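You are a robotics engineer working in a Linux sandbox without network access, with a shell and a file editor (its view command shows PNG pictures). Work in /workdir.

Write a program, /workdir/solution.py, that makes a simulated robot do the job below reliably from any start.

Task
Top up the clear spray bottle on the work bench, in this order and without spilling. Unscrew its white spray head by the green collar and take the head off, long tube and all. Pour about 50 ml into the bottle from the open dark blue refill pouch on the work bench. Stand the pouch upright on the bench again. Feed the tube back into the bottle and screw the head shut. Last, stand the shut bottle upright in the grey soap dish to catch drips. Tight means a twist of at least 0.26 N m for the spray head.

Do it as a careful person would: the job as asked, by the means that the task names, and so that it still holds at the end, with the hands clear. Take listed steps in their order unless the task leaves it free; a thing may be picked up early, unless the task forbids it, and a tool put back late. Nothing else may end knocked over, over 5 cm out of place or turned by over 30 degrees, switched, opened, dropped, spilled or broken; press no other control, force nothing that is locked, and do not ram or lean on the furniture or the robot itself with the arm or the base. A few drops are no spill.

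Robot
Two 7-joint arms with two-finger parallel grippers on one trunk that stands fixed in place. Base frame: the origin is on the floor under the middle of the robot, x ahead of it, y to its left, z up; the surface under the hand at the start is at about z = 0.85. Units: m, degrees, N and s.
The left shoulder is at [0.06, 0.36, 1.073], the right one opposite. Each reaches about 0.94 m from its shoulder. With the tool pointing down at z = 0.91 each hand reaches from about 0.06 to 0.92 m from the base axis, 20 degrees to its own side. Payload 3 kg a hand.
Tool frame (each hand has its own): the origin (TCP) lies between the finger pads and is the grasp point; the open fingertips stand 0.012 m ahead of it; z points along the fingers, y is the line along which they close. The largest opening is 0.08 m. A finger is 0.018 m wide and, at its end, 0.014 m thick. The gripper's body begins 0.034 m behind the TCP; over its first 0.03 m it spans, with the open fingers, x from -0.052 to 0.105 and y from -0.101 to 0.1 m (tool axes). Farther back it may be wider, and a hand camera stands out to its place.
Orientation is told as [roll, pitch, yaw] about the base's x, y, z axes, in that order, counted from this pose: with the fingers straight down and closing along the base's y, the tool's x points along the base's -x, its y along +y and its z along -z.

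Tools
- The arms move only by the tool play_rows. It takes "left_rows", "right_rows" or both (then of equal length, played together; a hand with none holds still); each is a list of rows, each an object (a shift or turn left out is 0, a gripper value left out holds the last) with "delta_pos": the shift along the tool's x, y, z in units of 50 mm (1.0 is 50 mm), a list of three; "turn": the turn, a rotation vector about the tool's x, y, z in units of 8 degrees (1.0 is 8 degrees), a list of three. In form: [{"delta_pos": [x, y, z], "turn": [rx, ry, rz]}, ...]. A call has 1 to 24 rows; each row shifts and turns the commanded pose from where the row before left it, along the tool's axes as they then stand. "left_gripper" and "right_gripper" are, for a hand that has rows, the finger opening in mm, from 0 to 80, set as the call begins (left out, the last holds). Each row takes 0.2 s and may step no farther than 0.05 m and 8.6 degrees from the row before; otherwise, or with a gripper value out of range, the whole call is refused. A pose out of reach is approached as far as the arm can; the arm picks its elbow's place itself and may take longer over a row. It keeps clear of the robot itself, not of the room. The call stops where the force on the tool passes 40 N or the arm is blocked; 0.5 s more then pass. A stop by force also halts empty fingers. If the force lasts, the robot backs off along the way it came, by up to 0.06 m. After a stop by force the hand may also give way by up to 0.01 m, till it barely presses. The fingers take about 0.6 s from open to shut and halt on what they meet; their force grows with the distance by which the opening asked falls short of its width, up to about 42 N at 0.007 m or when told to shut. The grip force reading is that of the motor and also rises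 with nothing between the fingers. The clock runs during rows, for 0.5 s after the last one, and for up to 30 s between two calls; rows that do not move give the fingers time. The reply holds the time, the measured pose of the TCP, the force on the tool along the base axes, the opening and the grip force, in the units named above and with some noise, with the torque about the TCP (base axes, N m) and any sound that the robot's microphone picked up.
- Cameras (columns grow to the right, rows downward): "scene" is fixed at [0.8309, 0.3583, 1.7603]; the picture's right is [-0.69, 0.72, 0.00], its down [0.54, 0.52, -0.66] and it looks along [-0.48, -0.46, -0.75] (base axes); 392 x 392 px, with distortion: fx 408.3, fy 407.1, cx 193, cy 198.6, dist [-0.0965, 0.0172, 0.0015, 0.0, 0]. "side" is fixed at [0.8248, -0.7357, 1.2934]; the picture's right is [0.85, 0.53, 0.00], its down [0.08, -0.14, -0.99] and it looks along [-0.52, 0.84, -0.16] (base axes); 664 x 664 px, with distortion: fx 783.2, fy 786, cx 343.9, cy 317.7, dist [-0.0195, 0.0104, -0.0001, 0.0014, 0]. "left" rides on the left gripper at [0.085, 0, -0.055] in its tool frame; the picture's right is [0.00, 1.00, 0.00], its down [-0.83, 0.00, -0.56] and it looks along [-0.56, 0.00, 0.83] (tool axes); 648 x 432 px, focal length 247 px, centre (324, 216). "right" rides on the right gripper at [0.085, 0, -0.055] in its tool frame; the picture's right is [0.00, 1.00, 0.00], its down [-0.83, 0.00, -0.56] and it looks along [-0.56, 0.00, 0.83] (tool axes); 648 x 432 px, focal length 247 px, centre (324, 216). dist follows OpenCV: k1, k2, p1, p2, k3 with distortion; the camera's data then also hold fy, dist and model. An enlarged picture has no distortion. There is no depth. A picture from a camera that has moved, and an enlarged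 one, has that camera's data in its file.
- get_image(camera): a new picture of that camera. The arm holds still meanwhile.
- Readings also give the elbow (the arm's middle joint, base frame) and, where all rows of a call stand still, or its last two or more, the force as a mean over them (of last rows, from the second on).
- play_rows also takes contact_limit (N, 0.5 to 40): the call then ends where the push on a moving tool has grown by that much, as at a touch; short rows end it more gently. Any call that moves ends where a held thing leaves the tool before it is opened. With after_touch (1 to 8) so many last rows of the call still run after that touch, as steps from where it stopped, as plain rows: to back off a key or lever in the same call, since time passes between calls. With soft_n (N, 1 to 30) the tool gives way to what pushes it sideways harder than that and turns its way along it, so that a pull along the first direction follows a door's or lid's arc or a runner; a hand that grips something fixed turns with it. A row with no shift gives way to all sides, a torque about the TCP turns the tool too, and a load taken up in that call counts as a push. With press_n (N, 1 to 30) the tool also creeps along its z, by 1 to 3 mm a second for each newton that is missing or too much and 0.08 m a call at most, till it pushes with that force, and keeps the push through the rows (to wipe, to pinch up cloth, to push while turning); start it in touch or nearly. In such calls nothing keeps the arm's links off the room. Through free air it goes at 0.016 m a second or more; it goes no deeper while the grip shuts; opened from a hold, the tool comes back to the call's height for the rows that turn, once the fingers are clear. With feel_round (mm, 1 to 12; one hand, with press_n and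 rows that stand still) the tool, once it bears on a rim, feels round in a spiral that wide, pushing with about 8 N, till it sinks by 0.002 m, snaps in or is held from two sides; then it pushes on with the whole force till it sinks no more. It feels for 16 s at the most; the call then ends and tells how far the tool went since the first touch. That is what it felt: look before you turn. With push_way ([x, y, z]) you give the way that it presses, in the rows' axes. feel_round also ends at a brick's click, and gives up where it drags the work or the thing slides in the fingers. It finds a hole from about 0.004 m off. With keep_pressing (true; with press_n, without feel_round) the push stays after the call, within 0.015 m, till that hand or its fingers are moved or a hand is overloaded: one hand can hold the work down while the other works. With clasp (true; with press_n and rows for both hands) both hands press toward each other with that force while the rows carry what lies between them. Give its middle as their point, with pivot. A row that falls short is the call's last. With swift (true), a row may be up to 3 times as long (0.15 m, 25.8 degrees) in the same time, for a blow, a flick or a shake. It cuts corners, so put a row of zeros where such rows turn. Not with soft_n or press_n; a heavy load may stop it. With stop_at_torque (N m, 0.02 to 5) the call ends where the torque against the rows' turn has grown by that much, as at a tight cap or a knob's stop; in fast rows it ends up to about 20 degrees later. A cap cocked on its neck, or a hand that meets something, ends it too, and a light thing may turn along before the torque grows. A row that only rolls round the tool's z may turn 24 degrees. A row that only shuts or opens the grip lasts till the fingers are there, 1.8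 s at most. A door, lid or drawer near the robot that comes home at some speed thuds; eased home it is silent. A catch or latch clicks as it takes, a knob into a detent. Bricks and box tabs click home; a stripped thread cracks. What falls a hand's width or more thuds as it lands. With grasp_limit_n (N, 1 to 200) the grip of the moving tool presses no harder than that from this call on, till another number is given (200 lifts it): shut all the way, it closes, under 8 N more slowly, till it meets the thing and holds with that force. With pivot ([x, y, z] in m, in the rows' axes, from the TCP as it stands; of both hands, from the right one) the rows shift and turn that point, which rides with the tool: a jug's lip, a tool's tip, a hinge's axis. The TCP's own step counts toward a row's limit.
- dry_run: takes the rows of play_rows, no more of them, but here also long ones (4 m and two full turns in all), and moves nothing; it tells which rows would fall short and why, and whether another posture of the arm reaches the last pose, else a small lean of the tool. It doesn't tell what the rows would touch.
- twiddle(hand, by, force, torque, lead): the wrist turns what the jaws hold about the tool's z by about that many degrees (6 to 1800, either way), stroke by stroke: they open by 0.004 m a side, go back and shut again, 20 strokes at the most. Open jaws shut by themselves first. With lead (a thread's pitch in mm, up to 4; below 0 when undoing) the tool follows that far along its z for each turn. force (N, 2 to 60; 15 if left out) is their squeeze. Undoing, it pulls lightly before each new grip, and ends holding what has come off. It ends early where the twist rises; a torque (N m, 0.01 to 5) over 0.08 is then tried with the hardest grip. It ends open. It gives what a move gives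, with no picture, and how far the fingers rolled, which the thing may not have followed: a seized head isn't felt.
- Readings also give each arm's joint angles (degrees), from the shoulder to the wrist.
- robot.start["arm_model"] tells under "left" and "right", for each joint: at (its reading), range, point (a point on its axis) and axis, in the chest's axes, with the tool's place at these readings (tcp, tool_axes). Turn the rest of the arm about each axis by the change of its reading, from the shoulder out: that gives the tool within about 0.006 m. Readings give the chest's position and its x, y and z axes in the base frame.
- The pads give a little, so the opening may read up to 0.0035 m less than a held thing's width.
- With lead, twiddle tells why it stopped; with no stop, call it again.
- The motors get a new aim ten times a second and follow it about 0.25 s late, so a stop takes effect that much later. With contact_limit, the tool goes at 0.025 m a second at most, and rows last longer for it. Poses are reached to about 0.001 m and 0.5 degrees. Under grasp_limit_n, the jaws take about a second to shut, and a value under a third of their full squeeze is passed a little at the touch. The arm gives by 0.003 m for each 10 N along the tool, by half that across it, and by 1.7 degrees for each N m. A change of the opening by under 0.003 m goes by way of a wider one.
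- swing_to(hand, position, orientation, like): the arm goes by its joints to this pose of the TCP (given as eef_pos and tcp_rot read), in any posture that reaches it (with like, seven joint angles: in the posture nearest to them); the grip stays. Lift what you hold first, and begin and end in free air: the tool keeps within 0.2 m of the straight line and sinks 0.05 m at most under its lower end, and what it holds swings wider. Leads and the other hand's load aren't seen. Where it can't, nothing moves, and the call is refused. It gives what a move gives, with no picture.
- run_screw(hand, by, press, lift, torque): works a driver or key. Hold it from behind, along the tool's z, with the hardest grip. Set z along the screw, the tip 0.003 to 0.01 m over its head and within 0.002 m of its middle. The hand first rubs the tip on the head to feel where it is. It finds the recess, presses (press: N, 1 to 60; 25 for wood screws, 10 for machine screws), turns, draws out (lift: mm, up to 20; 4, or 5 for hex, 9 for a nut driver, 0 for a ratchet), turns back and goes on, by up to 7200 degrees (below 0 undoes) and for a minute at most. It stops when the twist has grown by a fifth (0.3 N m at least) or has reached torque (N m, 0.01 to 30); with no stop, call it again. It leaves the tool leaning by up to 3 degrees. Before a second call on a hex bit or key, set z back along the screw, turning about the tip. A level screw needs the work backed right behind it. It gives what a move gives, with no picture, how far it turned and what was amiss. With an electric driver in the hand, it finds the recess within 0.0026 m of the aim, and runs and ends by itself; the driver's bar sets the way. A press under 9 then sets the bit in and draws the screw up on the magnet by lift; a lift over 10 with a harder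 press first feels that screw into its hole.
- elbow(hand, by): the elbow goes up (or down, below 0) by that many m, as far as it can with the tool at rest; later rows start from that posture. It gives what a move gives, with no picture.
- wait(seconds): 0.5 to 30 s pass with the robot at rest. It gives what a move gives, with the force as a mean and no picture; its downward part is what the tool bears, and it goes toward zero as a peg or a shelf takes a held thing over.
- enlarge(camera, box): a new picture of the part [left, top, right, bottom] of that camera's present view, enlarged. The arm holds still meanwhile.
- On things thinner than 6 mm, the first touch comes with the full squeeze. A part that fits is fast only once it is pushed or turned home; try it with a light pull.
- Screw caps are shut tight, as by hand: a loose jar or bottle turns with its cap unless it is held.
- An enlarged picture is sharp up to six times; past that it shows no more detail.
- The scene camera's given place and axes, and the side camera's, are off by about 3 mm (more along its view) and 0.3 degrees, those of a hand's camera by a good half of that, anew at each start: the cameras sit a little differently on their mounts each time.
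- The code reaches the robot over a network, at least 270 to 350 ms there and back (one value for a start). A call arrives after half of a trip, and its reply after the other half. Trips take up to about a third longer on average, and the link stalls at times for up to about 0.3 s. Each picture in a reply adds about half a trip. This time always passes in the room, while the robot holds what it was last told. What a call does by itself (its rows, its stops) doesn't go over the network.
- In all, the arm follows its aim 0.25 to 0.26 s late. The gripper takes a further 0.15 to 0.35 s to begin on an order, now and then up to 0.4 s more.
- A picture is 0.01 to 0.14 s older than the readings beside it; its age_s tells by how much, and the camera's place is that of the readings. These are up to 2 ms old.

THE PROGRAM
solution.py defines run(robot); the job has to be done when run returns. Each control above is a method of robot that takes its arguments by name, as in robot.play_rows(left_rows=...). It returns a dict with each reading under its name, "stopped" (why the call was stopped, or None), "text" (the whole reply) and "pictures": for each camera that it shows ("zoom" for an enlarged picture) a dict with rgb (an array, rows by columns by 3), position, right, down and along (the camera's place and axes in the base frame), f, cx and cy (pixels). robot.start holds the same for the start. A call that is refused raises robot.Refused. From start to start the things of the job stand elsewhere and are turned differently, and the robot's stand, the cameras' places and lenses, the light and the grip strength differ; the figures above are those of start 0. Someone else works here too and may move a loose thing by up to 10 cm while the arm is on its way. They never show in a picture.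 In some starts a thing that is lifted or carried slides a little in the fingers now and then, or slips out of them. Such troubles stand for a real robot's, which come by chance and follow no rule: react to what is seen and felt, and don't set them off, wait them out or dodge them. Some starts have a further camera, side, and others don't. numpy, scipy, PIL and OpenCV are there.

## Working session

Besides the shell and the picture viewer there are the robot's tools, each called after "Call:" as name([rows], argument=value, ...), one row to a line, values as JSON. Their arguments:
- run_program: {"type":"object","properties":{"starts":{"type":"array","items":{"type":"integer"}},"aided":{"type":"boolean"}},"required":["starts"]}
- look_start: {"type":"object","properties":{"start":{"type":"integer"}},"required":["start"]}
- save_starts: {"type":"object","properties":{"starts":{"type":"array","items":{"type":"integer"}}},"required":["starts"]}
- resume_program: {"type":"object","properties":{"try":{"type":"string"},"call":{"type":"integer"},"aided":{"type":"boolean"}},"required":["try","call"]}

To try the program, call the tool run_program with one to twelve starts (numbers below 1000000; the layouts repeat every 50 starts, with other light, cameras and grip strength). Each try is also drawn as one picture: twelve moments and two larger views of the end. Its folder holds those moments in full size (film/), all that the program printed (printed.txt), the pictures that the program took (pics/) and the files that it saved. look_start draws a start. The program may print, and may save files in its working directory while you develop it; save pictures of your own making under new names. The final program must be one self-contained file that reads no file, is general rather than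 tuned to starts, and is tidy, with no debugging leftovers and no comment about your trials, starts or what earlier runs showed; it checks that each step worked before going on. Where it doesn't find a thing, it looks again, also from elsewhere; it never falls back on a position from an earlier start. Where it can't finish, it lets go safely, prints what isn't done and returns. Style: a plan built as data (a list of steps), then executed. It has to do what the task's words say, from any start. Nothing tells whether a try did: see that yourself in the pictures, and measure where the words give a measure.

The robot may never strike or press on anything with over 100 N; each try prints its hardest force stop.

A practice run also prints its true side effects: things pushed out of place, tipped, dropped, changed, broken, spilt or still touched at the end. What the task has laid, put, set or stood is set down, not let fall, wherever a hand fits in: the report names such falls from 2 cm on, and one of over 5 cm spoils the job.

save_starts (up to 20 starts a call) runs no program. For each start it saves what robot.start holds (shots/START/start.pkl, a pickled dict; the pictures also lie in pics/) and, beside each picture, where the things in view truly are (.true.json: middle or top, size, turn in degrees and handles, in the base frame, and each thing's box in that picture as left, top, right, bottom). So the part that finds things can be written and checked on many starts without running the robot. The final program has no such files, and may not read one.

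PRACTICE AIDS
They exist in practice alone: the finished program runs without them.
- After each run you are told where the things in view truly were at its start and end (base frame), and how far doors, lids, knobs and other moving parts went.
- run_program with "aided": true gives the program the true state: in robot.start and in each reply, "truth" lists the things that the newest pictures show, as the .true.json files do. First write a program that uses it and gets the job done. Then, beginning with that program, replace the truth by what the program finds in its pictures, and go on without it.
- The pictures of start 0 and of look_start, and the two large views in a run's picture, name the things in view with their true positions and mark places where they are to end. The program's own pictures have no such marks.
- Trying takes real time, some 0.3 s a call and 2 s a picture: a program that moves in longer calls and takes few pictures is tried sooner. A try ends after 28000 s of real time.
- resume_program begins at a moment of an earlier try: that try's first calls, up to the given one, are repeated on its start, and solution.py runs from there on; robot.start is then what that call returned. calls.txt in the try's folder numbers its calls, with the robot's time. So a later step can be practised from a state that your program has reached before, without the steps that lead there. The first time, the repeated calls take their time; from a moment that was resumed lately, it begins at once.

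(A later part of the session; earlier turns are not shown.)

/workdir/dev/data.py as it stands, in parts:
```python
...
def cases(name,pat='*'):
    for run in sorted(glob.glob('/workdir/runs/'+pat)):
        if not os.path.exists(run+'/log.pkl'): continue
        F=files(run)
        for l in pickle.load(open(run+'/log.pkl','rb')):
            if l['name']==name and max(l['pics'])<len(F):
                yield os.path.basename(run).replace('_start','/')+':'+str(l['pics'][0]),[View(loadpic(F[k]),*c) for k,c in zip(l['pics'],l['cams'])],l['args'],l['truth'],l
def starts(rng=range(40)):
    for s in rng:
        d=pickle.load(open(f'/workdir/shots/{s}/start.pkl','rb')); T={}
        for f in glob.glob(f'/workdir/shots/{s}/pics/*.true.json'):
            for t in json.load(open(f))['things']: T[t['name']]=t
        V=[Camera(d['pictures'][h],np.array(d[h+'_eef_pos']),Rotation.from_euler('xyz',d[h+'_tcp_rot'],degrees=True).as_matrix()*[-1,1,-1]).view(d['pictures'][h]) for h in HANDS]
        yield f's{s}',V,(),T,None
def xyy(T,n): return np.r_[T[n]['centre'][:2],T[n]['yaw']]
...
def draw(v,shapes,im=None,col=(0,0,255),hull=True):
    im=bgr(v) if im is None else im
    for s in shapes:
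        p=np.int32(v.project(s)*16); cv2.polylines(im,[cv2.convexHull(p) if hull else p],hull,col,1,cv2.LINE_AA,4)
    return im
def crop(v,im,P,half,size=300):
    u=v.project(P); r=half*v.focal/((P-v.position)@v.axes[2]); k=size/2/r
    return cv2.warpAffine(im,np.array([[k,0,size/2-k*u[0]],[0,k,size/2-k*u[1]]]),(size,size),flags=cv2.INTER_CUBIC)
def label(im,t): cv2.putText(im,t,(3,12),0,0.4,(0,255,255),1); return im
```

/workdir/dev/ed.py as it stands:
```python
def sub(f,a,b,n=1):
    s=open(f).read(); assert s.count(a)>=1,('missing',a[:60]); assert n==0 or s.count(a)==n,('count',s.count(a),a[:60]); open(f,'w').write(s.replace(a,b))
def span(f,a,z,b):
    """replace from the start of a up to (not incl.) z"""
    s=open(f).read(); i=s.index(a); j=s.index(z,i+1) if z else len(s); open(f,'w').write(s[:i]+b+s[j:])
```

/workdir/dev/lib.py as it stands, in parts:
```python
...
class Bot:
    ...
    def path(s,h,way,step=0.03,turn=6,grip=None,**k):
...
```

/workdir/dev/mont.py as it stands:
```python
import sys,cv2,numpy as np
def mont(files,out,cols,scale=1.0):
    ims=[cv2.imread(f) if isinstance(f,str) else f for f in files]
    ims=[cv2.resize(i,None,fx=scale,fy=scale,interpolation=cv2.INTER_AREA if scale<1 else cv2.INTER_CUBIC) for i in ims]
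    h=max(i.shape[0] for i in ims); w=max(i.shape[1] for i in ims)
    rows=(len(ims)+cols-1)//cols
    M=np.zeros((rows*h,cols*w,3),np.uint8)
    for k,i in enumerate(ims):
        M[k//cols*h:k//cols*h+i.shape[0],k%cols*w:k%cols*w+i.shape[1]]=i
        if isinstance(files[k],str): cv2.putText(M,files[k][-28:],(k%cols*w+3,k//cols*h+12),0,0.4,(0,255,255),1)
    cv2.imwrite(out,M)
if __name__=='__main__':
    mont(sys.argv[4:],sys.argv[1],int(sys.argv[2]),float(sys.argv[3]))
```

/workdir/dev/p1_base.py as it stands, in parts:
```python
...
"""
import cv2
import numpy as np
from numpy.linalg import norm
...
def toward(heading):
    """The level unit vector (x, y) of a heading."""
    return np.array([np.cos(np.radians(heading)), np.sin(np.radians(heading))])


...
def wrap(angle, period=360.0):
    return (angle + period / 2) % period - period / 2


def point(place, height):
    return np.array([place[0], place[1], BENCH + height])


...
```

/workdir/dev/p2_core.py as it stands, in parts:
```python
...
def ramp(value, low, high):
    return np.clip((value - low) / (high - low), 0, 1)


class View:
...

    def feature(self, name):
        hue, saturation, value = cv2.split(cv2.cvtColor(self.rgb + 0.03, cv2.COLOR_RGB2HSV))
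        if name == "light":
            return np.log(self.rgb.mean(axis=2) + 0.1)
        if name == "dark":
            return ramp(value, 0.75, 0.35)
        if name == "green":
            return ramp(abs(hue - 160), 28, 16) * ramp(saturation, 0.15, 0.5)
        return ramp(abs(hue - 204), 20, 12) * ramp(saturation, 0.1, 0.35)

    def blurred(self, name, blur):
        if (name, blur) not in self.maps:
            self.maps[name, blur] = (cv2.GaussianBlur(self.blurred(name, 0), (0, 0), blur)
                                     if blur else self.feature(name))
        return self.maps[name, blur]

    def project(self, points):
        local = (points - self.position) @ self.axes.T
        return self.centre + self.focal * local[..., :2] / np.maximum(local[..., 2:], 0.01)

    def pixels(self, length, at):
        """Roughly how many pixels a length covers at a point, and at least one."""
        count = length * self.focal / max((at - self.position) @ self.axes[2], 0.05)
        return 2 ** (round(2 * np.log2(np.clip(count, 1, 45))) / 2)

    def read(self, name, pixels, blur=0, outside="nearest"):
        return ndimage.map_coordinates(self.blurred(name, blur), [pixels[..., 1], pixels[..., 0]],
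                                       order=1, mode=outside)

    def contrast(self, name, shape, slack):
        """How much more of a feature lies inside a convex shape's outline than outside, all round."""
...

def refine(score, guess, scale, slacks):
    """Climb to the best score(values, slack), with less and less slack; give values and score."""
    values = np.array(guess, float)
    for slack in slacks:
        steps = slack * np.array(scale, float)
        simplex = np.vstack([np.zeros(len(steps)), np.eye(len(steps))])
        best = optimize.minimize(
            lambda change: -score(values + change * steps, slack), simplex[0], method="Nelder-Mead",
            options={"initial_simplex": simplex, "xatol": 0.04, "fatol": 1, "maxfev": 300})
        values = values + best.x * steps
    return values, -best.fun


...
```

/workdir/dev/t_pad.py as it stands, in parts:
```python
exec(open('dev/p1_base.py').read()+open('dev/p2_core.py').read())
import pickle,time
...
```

View /workdir/tmp/m.png

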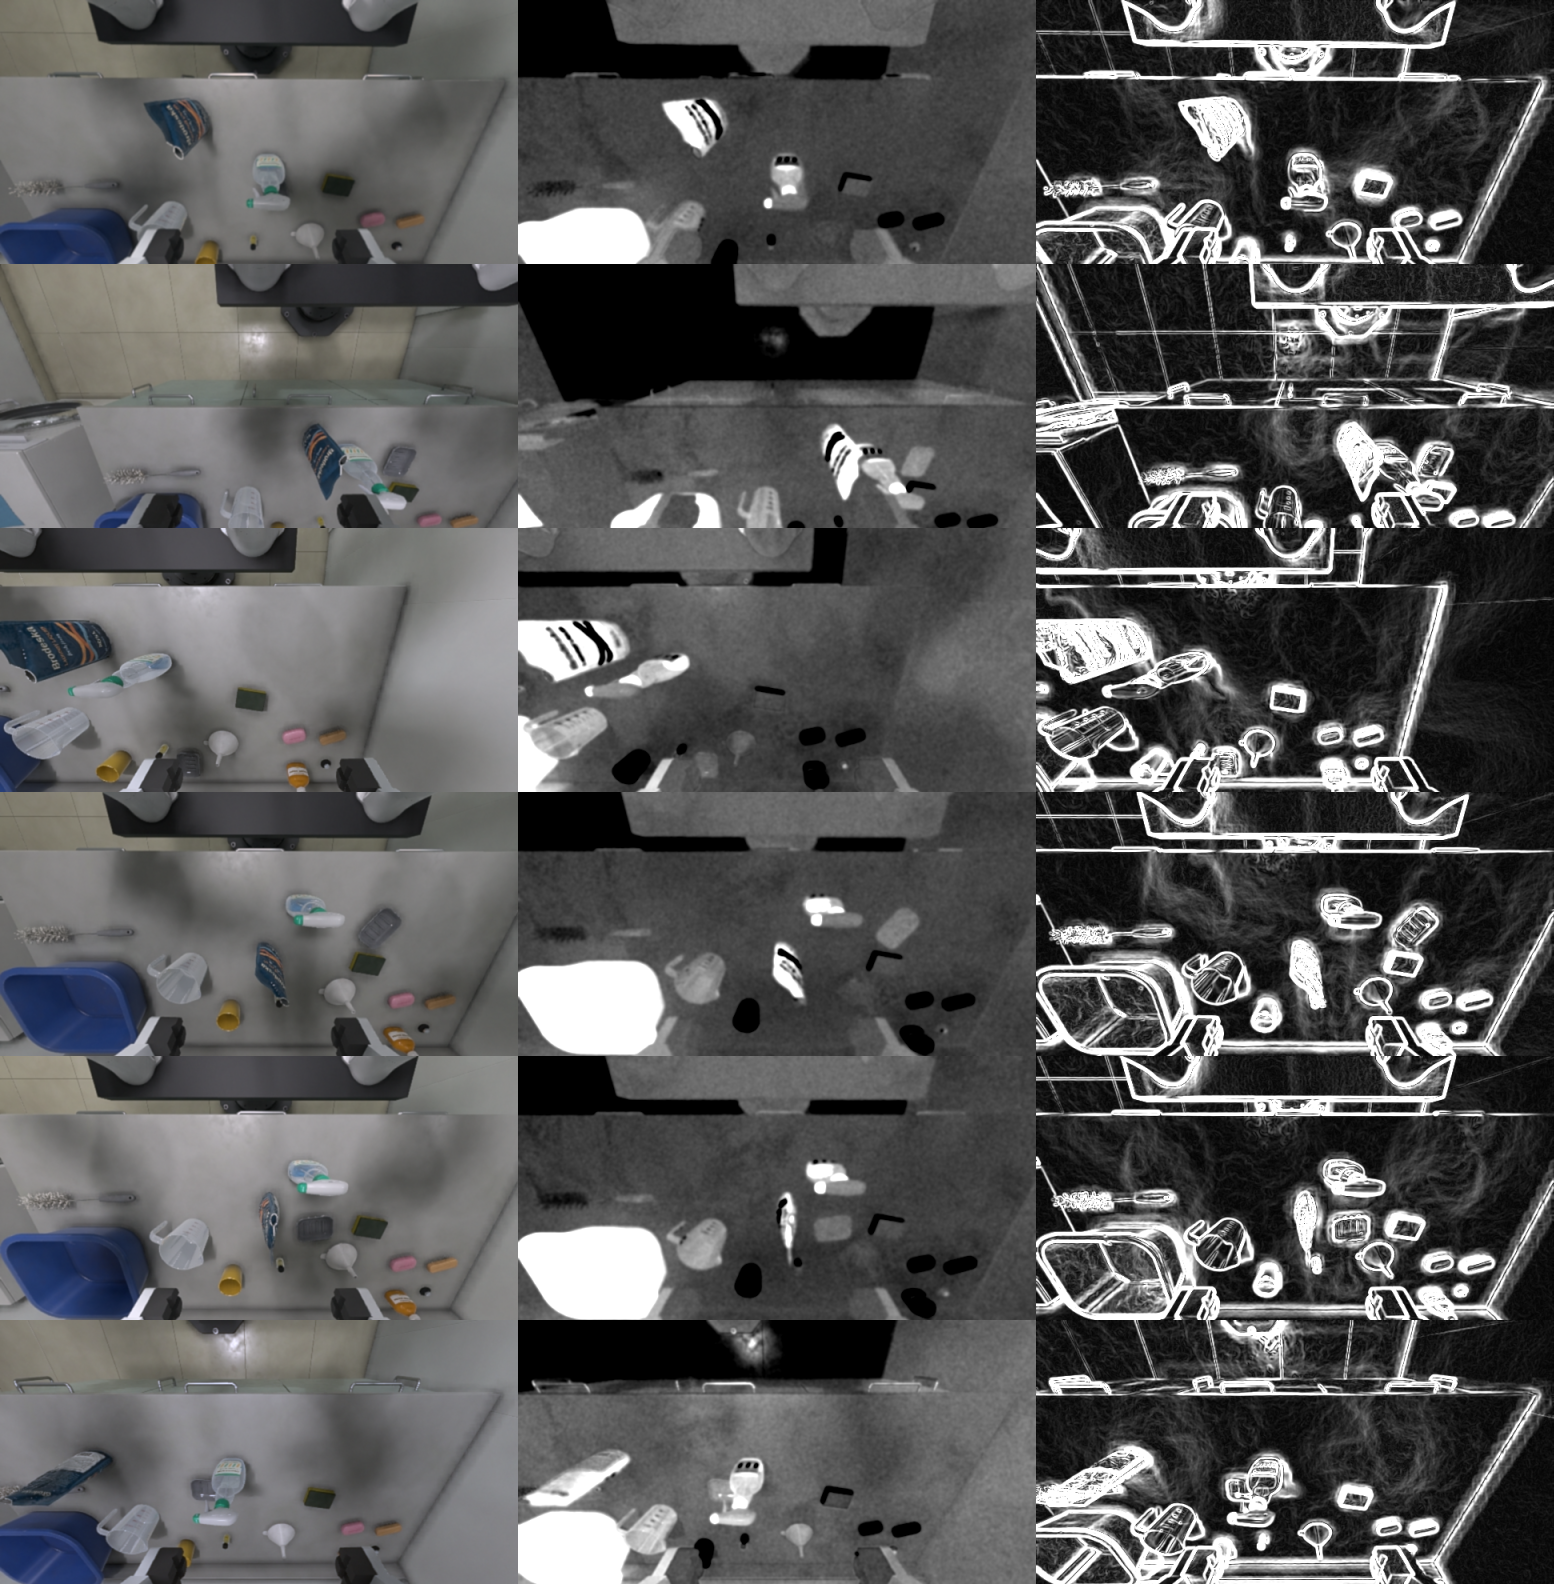

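```bash
cd /workdir; python3 - <<'EOF'
import sys; sys.path.insert(0,'dev')
from ed import *
C='dev/p2_core.py'
span(C,"    def feature","    def blurred",'''    def feature(self, name):
        hue, saturation, value = cv2.split(cv2.cvtColor(self.rgb + 0.03, cv2.COLOR_RGB2HSV))
        if name == "light":
            return np.log(self.rgb[..., 0] + 0.1)
        if name == "dark":
            return ramp(value, 0.75, 0.35)
        if name == "green":
            return ramp(abs(hue - 160), 28, 16) * ramp(saturation, 0.15, 0.6)
        if name == "blue":
            return ramp(abs(hue - 204), 20, 12) * ramp(saturation, 0.1, 0.35)
        if name == "bare":
            levels = cv2.GaussianBlur(np.log(self.rgb + 0.1), (0, 0), 0.8)
            edges = np.hypot(*np.gradient(levels, axis=(0, 1))).max(axis=2) > 0.03
            busy = np.uint8(edges | (saturation > 0.3))
            return 1 - np.float32(cv2.morphologyEx(busy, cv2.MORPH_CLOSE, np.ones((11, 11))))
        # Clear plastic and the grey dish are a shade bluer than the bench and the walls.
        tint = cv2.GaussianBlur(self.rgb[..., 2] - self.rgb[..., 0], (0, 0), 0.8)
        if name == "clear":
            return ramp(tint - np.median(tint), -0.03, 0.17)
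        ground = cv2.medianBlur(np.uint8(255 * ramp(tint, -0.2, 0.2)), 121) / 255 * 0.4 - 0.2
        return np.float32(ramp((tint - ground) / value, 0.015, 0.075) * ramp(saturation, 0.3, 0.2))

''')
sub('dev/p1_base.py','import cv2\n','from typing import NamedTuple\n\nimport cv2\n')
EOF
cat > dev/p2_find.py <<'EOF'
# ---------------------------------------------------------------- finding things

def millimetres(*points):
    return np.vstack(points) / 1000


def oval(long, wide, height, middle=0, squareness=2):
    """Points round a level oval with these half axes."""
    angles = np.radians(np.arange(0, 360, 12))
    circle = np.column_stack([np.cos(angles), np.sin(angles)])
    outline = circle / norm(circle, squareness, axis=1, keepdims=True) * [long, wide]
    return np.column_stack([outline + [middle, 0], np.full(len(angles), height)])


def placed(points, thing):
    """A thing's own points in the base frame. A thing is (x, y, heading, lift off the bench)."""
    cos, sin = toward(thing[2])
    return points @ np.array([[cos, sin, 0], [-sin, cos, 0], [0, 0, 1]]) + point(thing, thing[3])


class Model(NamedTuple):
    """How a thing looks. Probes and parts are lists of (feature, points, weight)."""
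    name: str
    probes: list    # spots that show a feature (or lack it), for the rough search
    parts: list     # convex shapes whose outlines stand out, for the fit
    freedom: tuple  # how far the fit steps in x, y, heading and lift for each metre of slack
    slacks: tuple
    least: float    # the lowest score that counts as seen


COLLAR_SHAPE = millimetres(oval(17, 17, 217), oval(17, 17, 241))
NOZZLE_SHAPE = millimetres(oval(6, 9, 262, 49, 4), oval(6, 9, 280, 49, 4))
POUCH_MOUTH = oval(14, 6.8, 233, 48)

HEAD = Model(
    "spray head",
    probes=[("green", millimetres(oval(12, 12, 224)[::6]), 1), ("green", millimetres([50, 0, 272]), 0.7)],
    parts=[("green", COLLAR_SHAPE, 1), ("green", NOZZLE_SHAPE, 0.5)],
    freedom=(1, 1, 1000, 0.5), slacks=(0.005, 0.002, 0.0007), least=0.25)

POUCH = Model(
    "pouch",
    probes=[("blue", millimetres([[u, 0, h] for u in (-45, 0, 45) for h in (135, 205)]), 1),
            ("blue", millimetres([[u, 0, 190] for u in (-85, 85)], [[u, 0, 280] for u in (-30, 30)]), -0.6)],
    parts=[("blue", millimetres([-62, 0, 251], [17, 0, 250], POUCH_MOUTH, oval(56, 27, 0)), 1),
           ("light", millimetres(POUCH_MOUTH), -0.15), ("blue", millimetres(oval(15, 8, 241, 48)), -0.0)],
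    freedom=(1, 1, 800, 0), slacks=(0.008, 0.003, 0.0015), least=0.25)

DISH_SHAPE = millimetres(oval(62, 45, 24, 0, 4.5), oval(52, 35, 0, 0, 4.5))
DISH = Model(
    "soap dish",
    probes=[("slate", millimetres(oval(48, 31, 18, 0, 4)[::3], [0, 0, 10]), 1),
            ("slate", millimetres(oval(78, 60, 18, 0, 4)[::3]), -0.7)],
    parts=[("slate", DISH_SHAPE, 1), ("light", DISH_SHAPE, -0.4)],
    freedom=(1, 1, 1000, 0), slacks=(0.008, 0.004), least=0.3)

NECK = Model(
    "open bottle",
    probes=[("clear", millimetres([[0, 0, h] for h in (190, 205, 220, 232)]), 1),
            ("clear", millimetres(oval(26, 26, 244)[::3]), -1)],
    parts=[("clear", millimetres(oval(13.3, 13.3, 238), oval(14.3, 14.3, 229), oval(14.3, 14.3, 222)), 1),
           ("clear", millimetres(oval(15.5, 15.5, 212), oval(19, 19, 200), oval(20.5, 20.5, 180)), 0.5)],
    freedom=(1, 1, 0, 0), slacks=(0.005, 0.002, 0.0007), least=0.15)


def likely_places(model, views, near):
    """Scan the bench, or the part of it round `near`, for a few distinct likely places of a thing."""
    low, high = ((0.2, -0.6), (1.05, 0.6)) if near is None else (near[:2] - 0.15, near[:2] + 0.15)
    cells = np.mgrid[low[0]:high[0]:0.01, low[1]:high[1]:0.01, 0:1].reshape(3, -1).T
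    lift = 0.0 if near is None else near[3]
    places, scores = [], []
    for heading in range(0, 360, 20) if model.freedom[2] else [near[2]]:
        score = 0
        for feature, points, weight in model.probes:
            spots = cells[:, None] + placed(points, (0, 0, heading, lift))
            for view in views:
                blur = view.pixels(0.005, spots.mean(axis=(0, 1)))
                score = score + weight * view.read(feature, view.project(spots), blur, "constant").mean(axis=1)
        places.append(np.column_stack([cells[:, :2], np.tile([heading, lift], (len(cells), 1))]))
        scores.append(score)
    places, scores = np.vstack(places), np.concatenate(scores)
    for _ in range(5):
        best = places[scores.argmax()]
        yield best
        scores[(norm(places[:, :2] - best[:2], axis=1) < 0.04) & (abs(wrap(places[:, 2] - best[2])) < 100)] = -np.inf


def locate(model, views, near=None):
    """Find a thing in the views as (x, y, heading, lift), or give None."""
    def by_view(thing, slack):
        return [sum(weight * view.contrast(feature, placed(points, thing), slack).mean()
                    for feature, points, weight in model.parts) for view in views]

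    def score(thing, slack):
        doubt = 0.01 * ((thing[3] - (0 if near is None else near[3])) / 0.004) ** 2
        if near is not None:
            doubt += 0.02 * min(1, abs(wrap(thing[2] - near[2])) / 30)
        return np.mean(by_view(thing, slack)) - doubt

    seeds = list(likely_places(model, views, near)) + ([] if near is None else [near])
    thing = max((refine(score, seed, model.freedom, model.slacks) for seed in seeds), key=lambda fit: fit[1])[0]
    best_half = np.sort(by_view(thing, model.slacks[-1]))[len(views) // 2:]
    locate.last = thing, best_half.mean()
    return thing if best_half.mean() >= model.least else None


EOF
python3 - <<'EOF'
import sys; sys.path.insert(0,'dev')
from ed import *
span('dev/p2_core.py',"        steps = slack","    return values",'''        steps = slack * np.diag(freedom)[np.flatnonzero(freedom)]
        simplex = np.vstack([np.zeros(len(steps)), np.eye(len(steps))])
        best = optimize.minimize(
            lambda change: -score(values + change @ steps, slack), simplex[0], method="Nelder-Mead",
            options={"initial_simplex": simplex, "xatol": 0.06, "fatol": 1, "maxfev": 250})
        values = values + best.x @ steps
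''')
sub('dev/p2_core.py',"def refine(score, guess, scale, slacks)","def refine(score, guess, freedom, slacks)")
EOF
cat > dev/t_find.py <<'EOF'
exec(open('/workdir/dev/data.py').read())
kind,pat=sys.argv[1:3]; quiet=len(sys.argv)>3
M,N={'head':(HEAD,'spray head'),'pouch':(POUCH,'open refill pouch'),'dish':(DISH,'soap dish'),'neck':(NECK,'spray bottle')}[kind]
out=[];E=[];t0=time.time()
for n,V,a,T,l in (starts() if pat=='starts' else cases(kind,pat)):
    if N not in T: continue
    tr=xyy(T,N); near=np.r_[a[0],0][:4] if len(a) and a[0] is not None else None
    ok=locate(M,V,near) is not None; r,s=locate.last
    lift=T[N]['foot_top_z'][1]-1.137 if kind=='head' else 0
    e=np.r_[(r[:2]-tr[:2])*1000,0 if kind=='neck' else wrap(r[2]-tr[2],180 if kind=='dish' else 360),(r[3]-lift)*1000]; E.append(np.r_[e,s*100])
    bad=(not ok) or norm(e[:2])>{'head':3,'pouch':4,'dish':5,'neck':2}[kind] or abs(e[2])>8
    if bad or not quiet: print(n,e,round(s,2),'' if ok else 'NONE',end=' | ')
    v=max(V,key=lambda v:sum(w*v.contrast(f,placed(p,r),0.002).mean() for f,p,w in M.parts))
    h,half={'head':(0.25,0.07),'pouch':(0.16,0.14),'dish':(0.01,0.12),'neck':(0.22,0.05)}[kind]
    out.append((-bad,s,label(crop(v,draw(v,[placed(p,r) for f,p,w in M.parts]),point(r,h),half,250),n+' %.2f'%s)))
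E=np.array(E); print('\nn',len(E),'time',round((time.time()-t0)/len(E),2),'median',np.median(E,0),'mad',1.48*np.median(abs(E-np.median(E,0)),0),'min score',E[:,4].min())
mont([o[2] for o in sorted(out,key=lambda o:o[:2])[:18]],f'/workdir/tmp/{kind}.png',6)
EOF
python3 dev/t_find.py head '*' & python3 dev/t_find.py neck '*' > tmp/n.txt; python3 dev/t_find.py pouch '*' >> tmp/n.txt; wait; cat tmp/n.txt
```

```text
014/1:0 [ 1.2  0.8 -1.6  2.2] 0.42  | 014/1:20 [0.6 0.5 0.  0. ] 0.22  | 014/1:0 [  -1.6   -0.8 -175.4    0. ] 0.3  | Traceback (most recent call last):
  File "/workdir/dev/t_find.py", line 15, in <module>
    out.append((-bad,s,label(crop(v,draw(v,[placed(p,r) for f,p,w in M.parts]),point(r,h),half,250),n+' %.2f'%s)))
                ^^^^
TypeError: The numpy boolean negative, the `-` operator, is not supported, use the `~` operator or the logical_not function instead.
Traceback (most recent call last):
  File "/workdir/dev/t_find.py", line 15, in <module>
    out.append((-bad,s,label(crop(v,draw(v,[placed(p,r) for f,p,w in M.parts]),point(r,h),half,250),n+' %.2f'%s)))
                ^^^^
TypeError: The numpy boolean negative, the `-` operator, is not supported, use the `~` operator or the logical_not function instead.
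Traceback (most recent call last):
  File "/workdir/dev/t_find.py", line 15, in <module>
    out.append((-bad,s,label(crop(v,draw(v,[placed(p,r) for f,p,w in M.parts]),point(r,h),half,250),n+' %.2f'%s)))
                ^^^^
TypeError: The numpy boolean negative, the `-` operator, is not supported, use the `~` operator or the logical_not function instead.
```

View /workdir/tmp/head.png

```text
The path /workdir/tmp/head.png does not exist. Please provide a valid path.
```

```bash
cd /workdir; sed -i 's/(-bad,/(-int(bad),/' dev/t_find.py; export OMP_NUM_THREADS=1 OPENBLAS_NUM_THREADS=1; python3 dev/t_find.py head '*' q & python3 dev/t_find.py neck '*' > tmp/n.txt; python3 dev/t_find.py pouch '*' >> tmp/n.txt; wait; cat tmp/n.txt; python3 -c "
import cv2,numpy as np
cv2.imwrite('tmp/m.png',np.vstack([cv2.imread('tmp/head.png')[:500],cv2.imread('tmp/neck.png')[:250],cv2.imread('tmp/pouch.png')[:500]]))"
```

```text
014/1:6 [  -1.3 -101.7 -179.1   -1.2] 0.12 NONE | 014/1:7 [-2.5 -7.   0.1 -4.6] 0.41  | 014/1:8 [-2.  -4.1  0.3 -2.9] 0.49  | 014/1:9 [-1.8 -6.8  0.1 -4.3] 0.4  | 014/1:10 [-6.4 -5.4  0.3 -4.8] 0.47  | 014/1:11 [-5.  -4.1  0.3 -4. ] 0.56  | 014/1:12 [ 2.4  5.7  0.4 -1.9] 0.41  | 014/1:13 [   2.     4.5 -162.4   -1.5] 0.54  | 014/1:14 [-0.9  6.3 -0.2 -2.4] 0.51  | 014/1:16 [-5.3 -5.4  0.6 -4.1] 0.41  | 014/1:17 [-4.2 -4.4  2.  -3.7] 0.5  | 014/1:18 [-3.5 -7.5  0.2 -4.2] 0.46  | 014/1:19 [-2.9 -5.6  0.6 -3.2] 0.56  | 015/16:4 [ 1.3 -2.7  0.6 -4.3] 0.32  | 015/16:9 [-4.2 -4.1 -0.3 -4.4] 0.57  | 015/16:10 [-4.5 -4.3  1.4 -4.1] 0.57  | 015/16:11 [ 2.4  3.9  0.3 -1.7] 0.51  | 015/16:12 [ 0.9  3.5 -0.3 -1.3] 0.59  | 015/16:13 [-3.9 -3.6  1.3 -3.7] 0.52  | 015/16:14 [-1.4 -3.5  1.  -3.1] 0.59  | 015/16:55 [ 1.8 -4.4 -1.2 -3.1] 0.62  | 015/18:4 [-5.3 -1.2  1.9 -5.1] 0.34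  | 015/18:9 [-1.9 -2.7  0.  -2.7] 0.48  | 015/18:10 [-3.8 -2.4  0.2 -3.9] 0.53  | 015/18:11 [-5.  -2.3  1.1 -4.3] 0.55  | 015/18:12 [ 2.8  4.7  0.  -1.5] 0.47  | 015/18:13 [ 1.   3.3 -0.8  0.3] 0.59  | 015/18:14 [-3.6 -2.8  1.9 -3.3] 0.52  | 015/18:15 [-3.2 -4.3  0.1 -3.3] 0.55  | 015/18:60 [ 0.7 -5.  -1.3 -4. ] 0.58  | 
n 43 time 0.6 median [-1.4 -2.4  0.2 -3.1 49.4] mad [3.4 3.  0.7 1.7 9.6] min score 12.045086860656738
014/1:20 [0.6 0.5 0.  0. ] 0.22  | 014/1:98 [0.6 0.8 0.  0. ] 0.21  | 015/16:15 [0.3 0.2 0.  0. ] 0.26  | 015/16:51 [0.1 0.3 0.  0. ] 0.23  | 015/16:53 [0.3 0.1 0.  0. ] 0.21  | 015/18:16 [0.9 1.3 0.  0. ] 0.2  | 015/18:55 [1.2 1.3 0.  0. ] 0.21  | 015/18:57 [1.1 0.2 0.  0. ] 0.12 NONE | 
n 8 time 0.37 median [ 0.6  0.4  0.   0.  21.3] mad [0.4 0.4 0.  0.  1.4] min score 11.947032928466797
014/1:0 [  -1.6   -0.8 -175.4    0. ] 0.3  | 014/1:4 [   5.1    0.3 -179.     0. ] 0.35  | 014/1:5 [ 1.9  0.6 -0.1  0. ] 0.46  | 014/1:22 [   2.3    7.9 -179.8    0. ] 0.3  | 014/1:23 [-0.5  8.6 -2.4  0. ] 0.36  | 014/1:97 [ 0.   9.8 -2.2  0. ] 0.36  | 015/16:0 [0.9 0.6 0.2 0. ] 0.36  | 015/16:6 [1.8 0.2 0.7 0. ] 0.28  | 015/16:7 [ 1.  -0.1  1.   0. ] 0.31  | 015/16:17 [10.4 -1.5  9.9  0. ] 0.32  | 015/16:18 [ -5.9 -23.   -3.1   0. ] 0.36  | 015/16:50 [ -5.8 -20.5  -2.6   0. ] 0.37  | 015/18:0 [-0.3  0.2  0.1  0. ] 0.28  | 015/18:6 [   6.4    1.5 -180.     0. ] 0.34  | 015/18:7 [ 1.7  2.4 -2.2  0. ] 0.48  | 015/18:18 [9.9 1.2 9.2 0. ] 0.31  | 015/18:19 [ 0.9  9.1 -2.7  0. ] 0.36  | 015/18:54 [ -5.2 -19.6  -3.1   0. ] 0.36  | 015/37:0 [ 2.4  1.3 -0.4  0. ] 0.38  | 015/5:0 [0.9 0.9 1.7 0. ] 0.33  | 015/5:6 [-95.   19.4  96.6   0. ] 0.14 NONE | 
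n 21 time 0.67 median [ 0.9  0.6 -2.2  0.  34.6] mad [2.1 2.1 3.4 0.  4.5] min score 14.301822662353516
```

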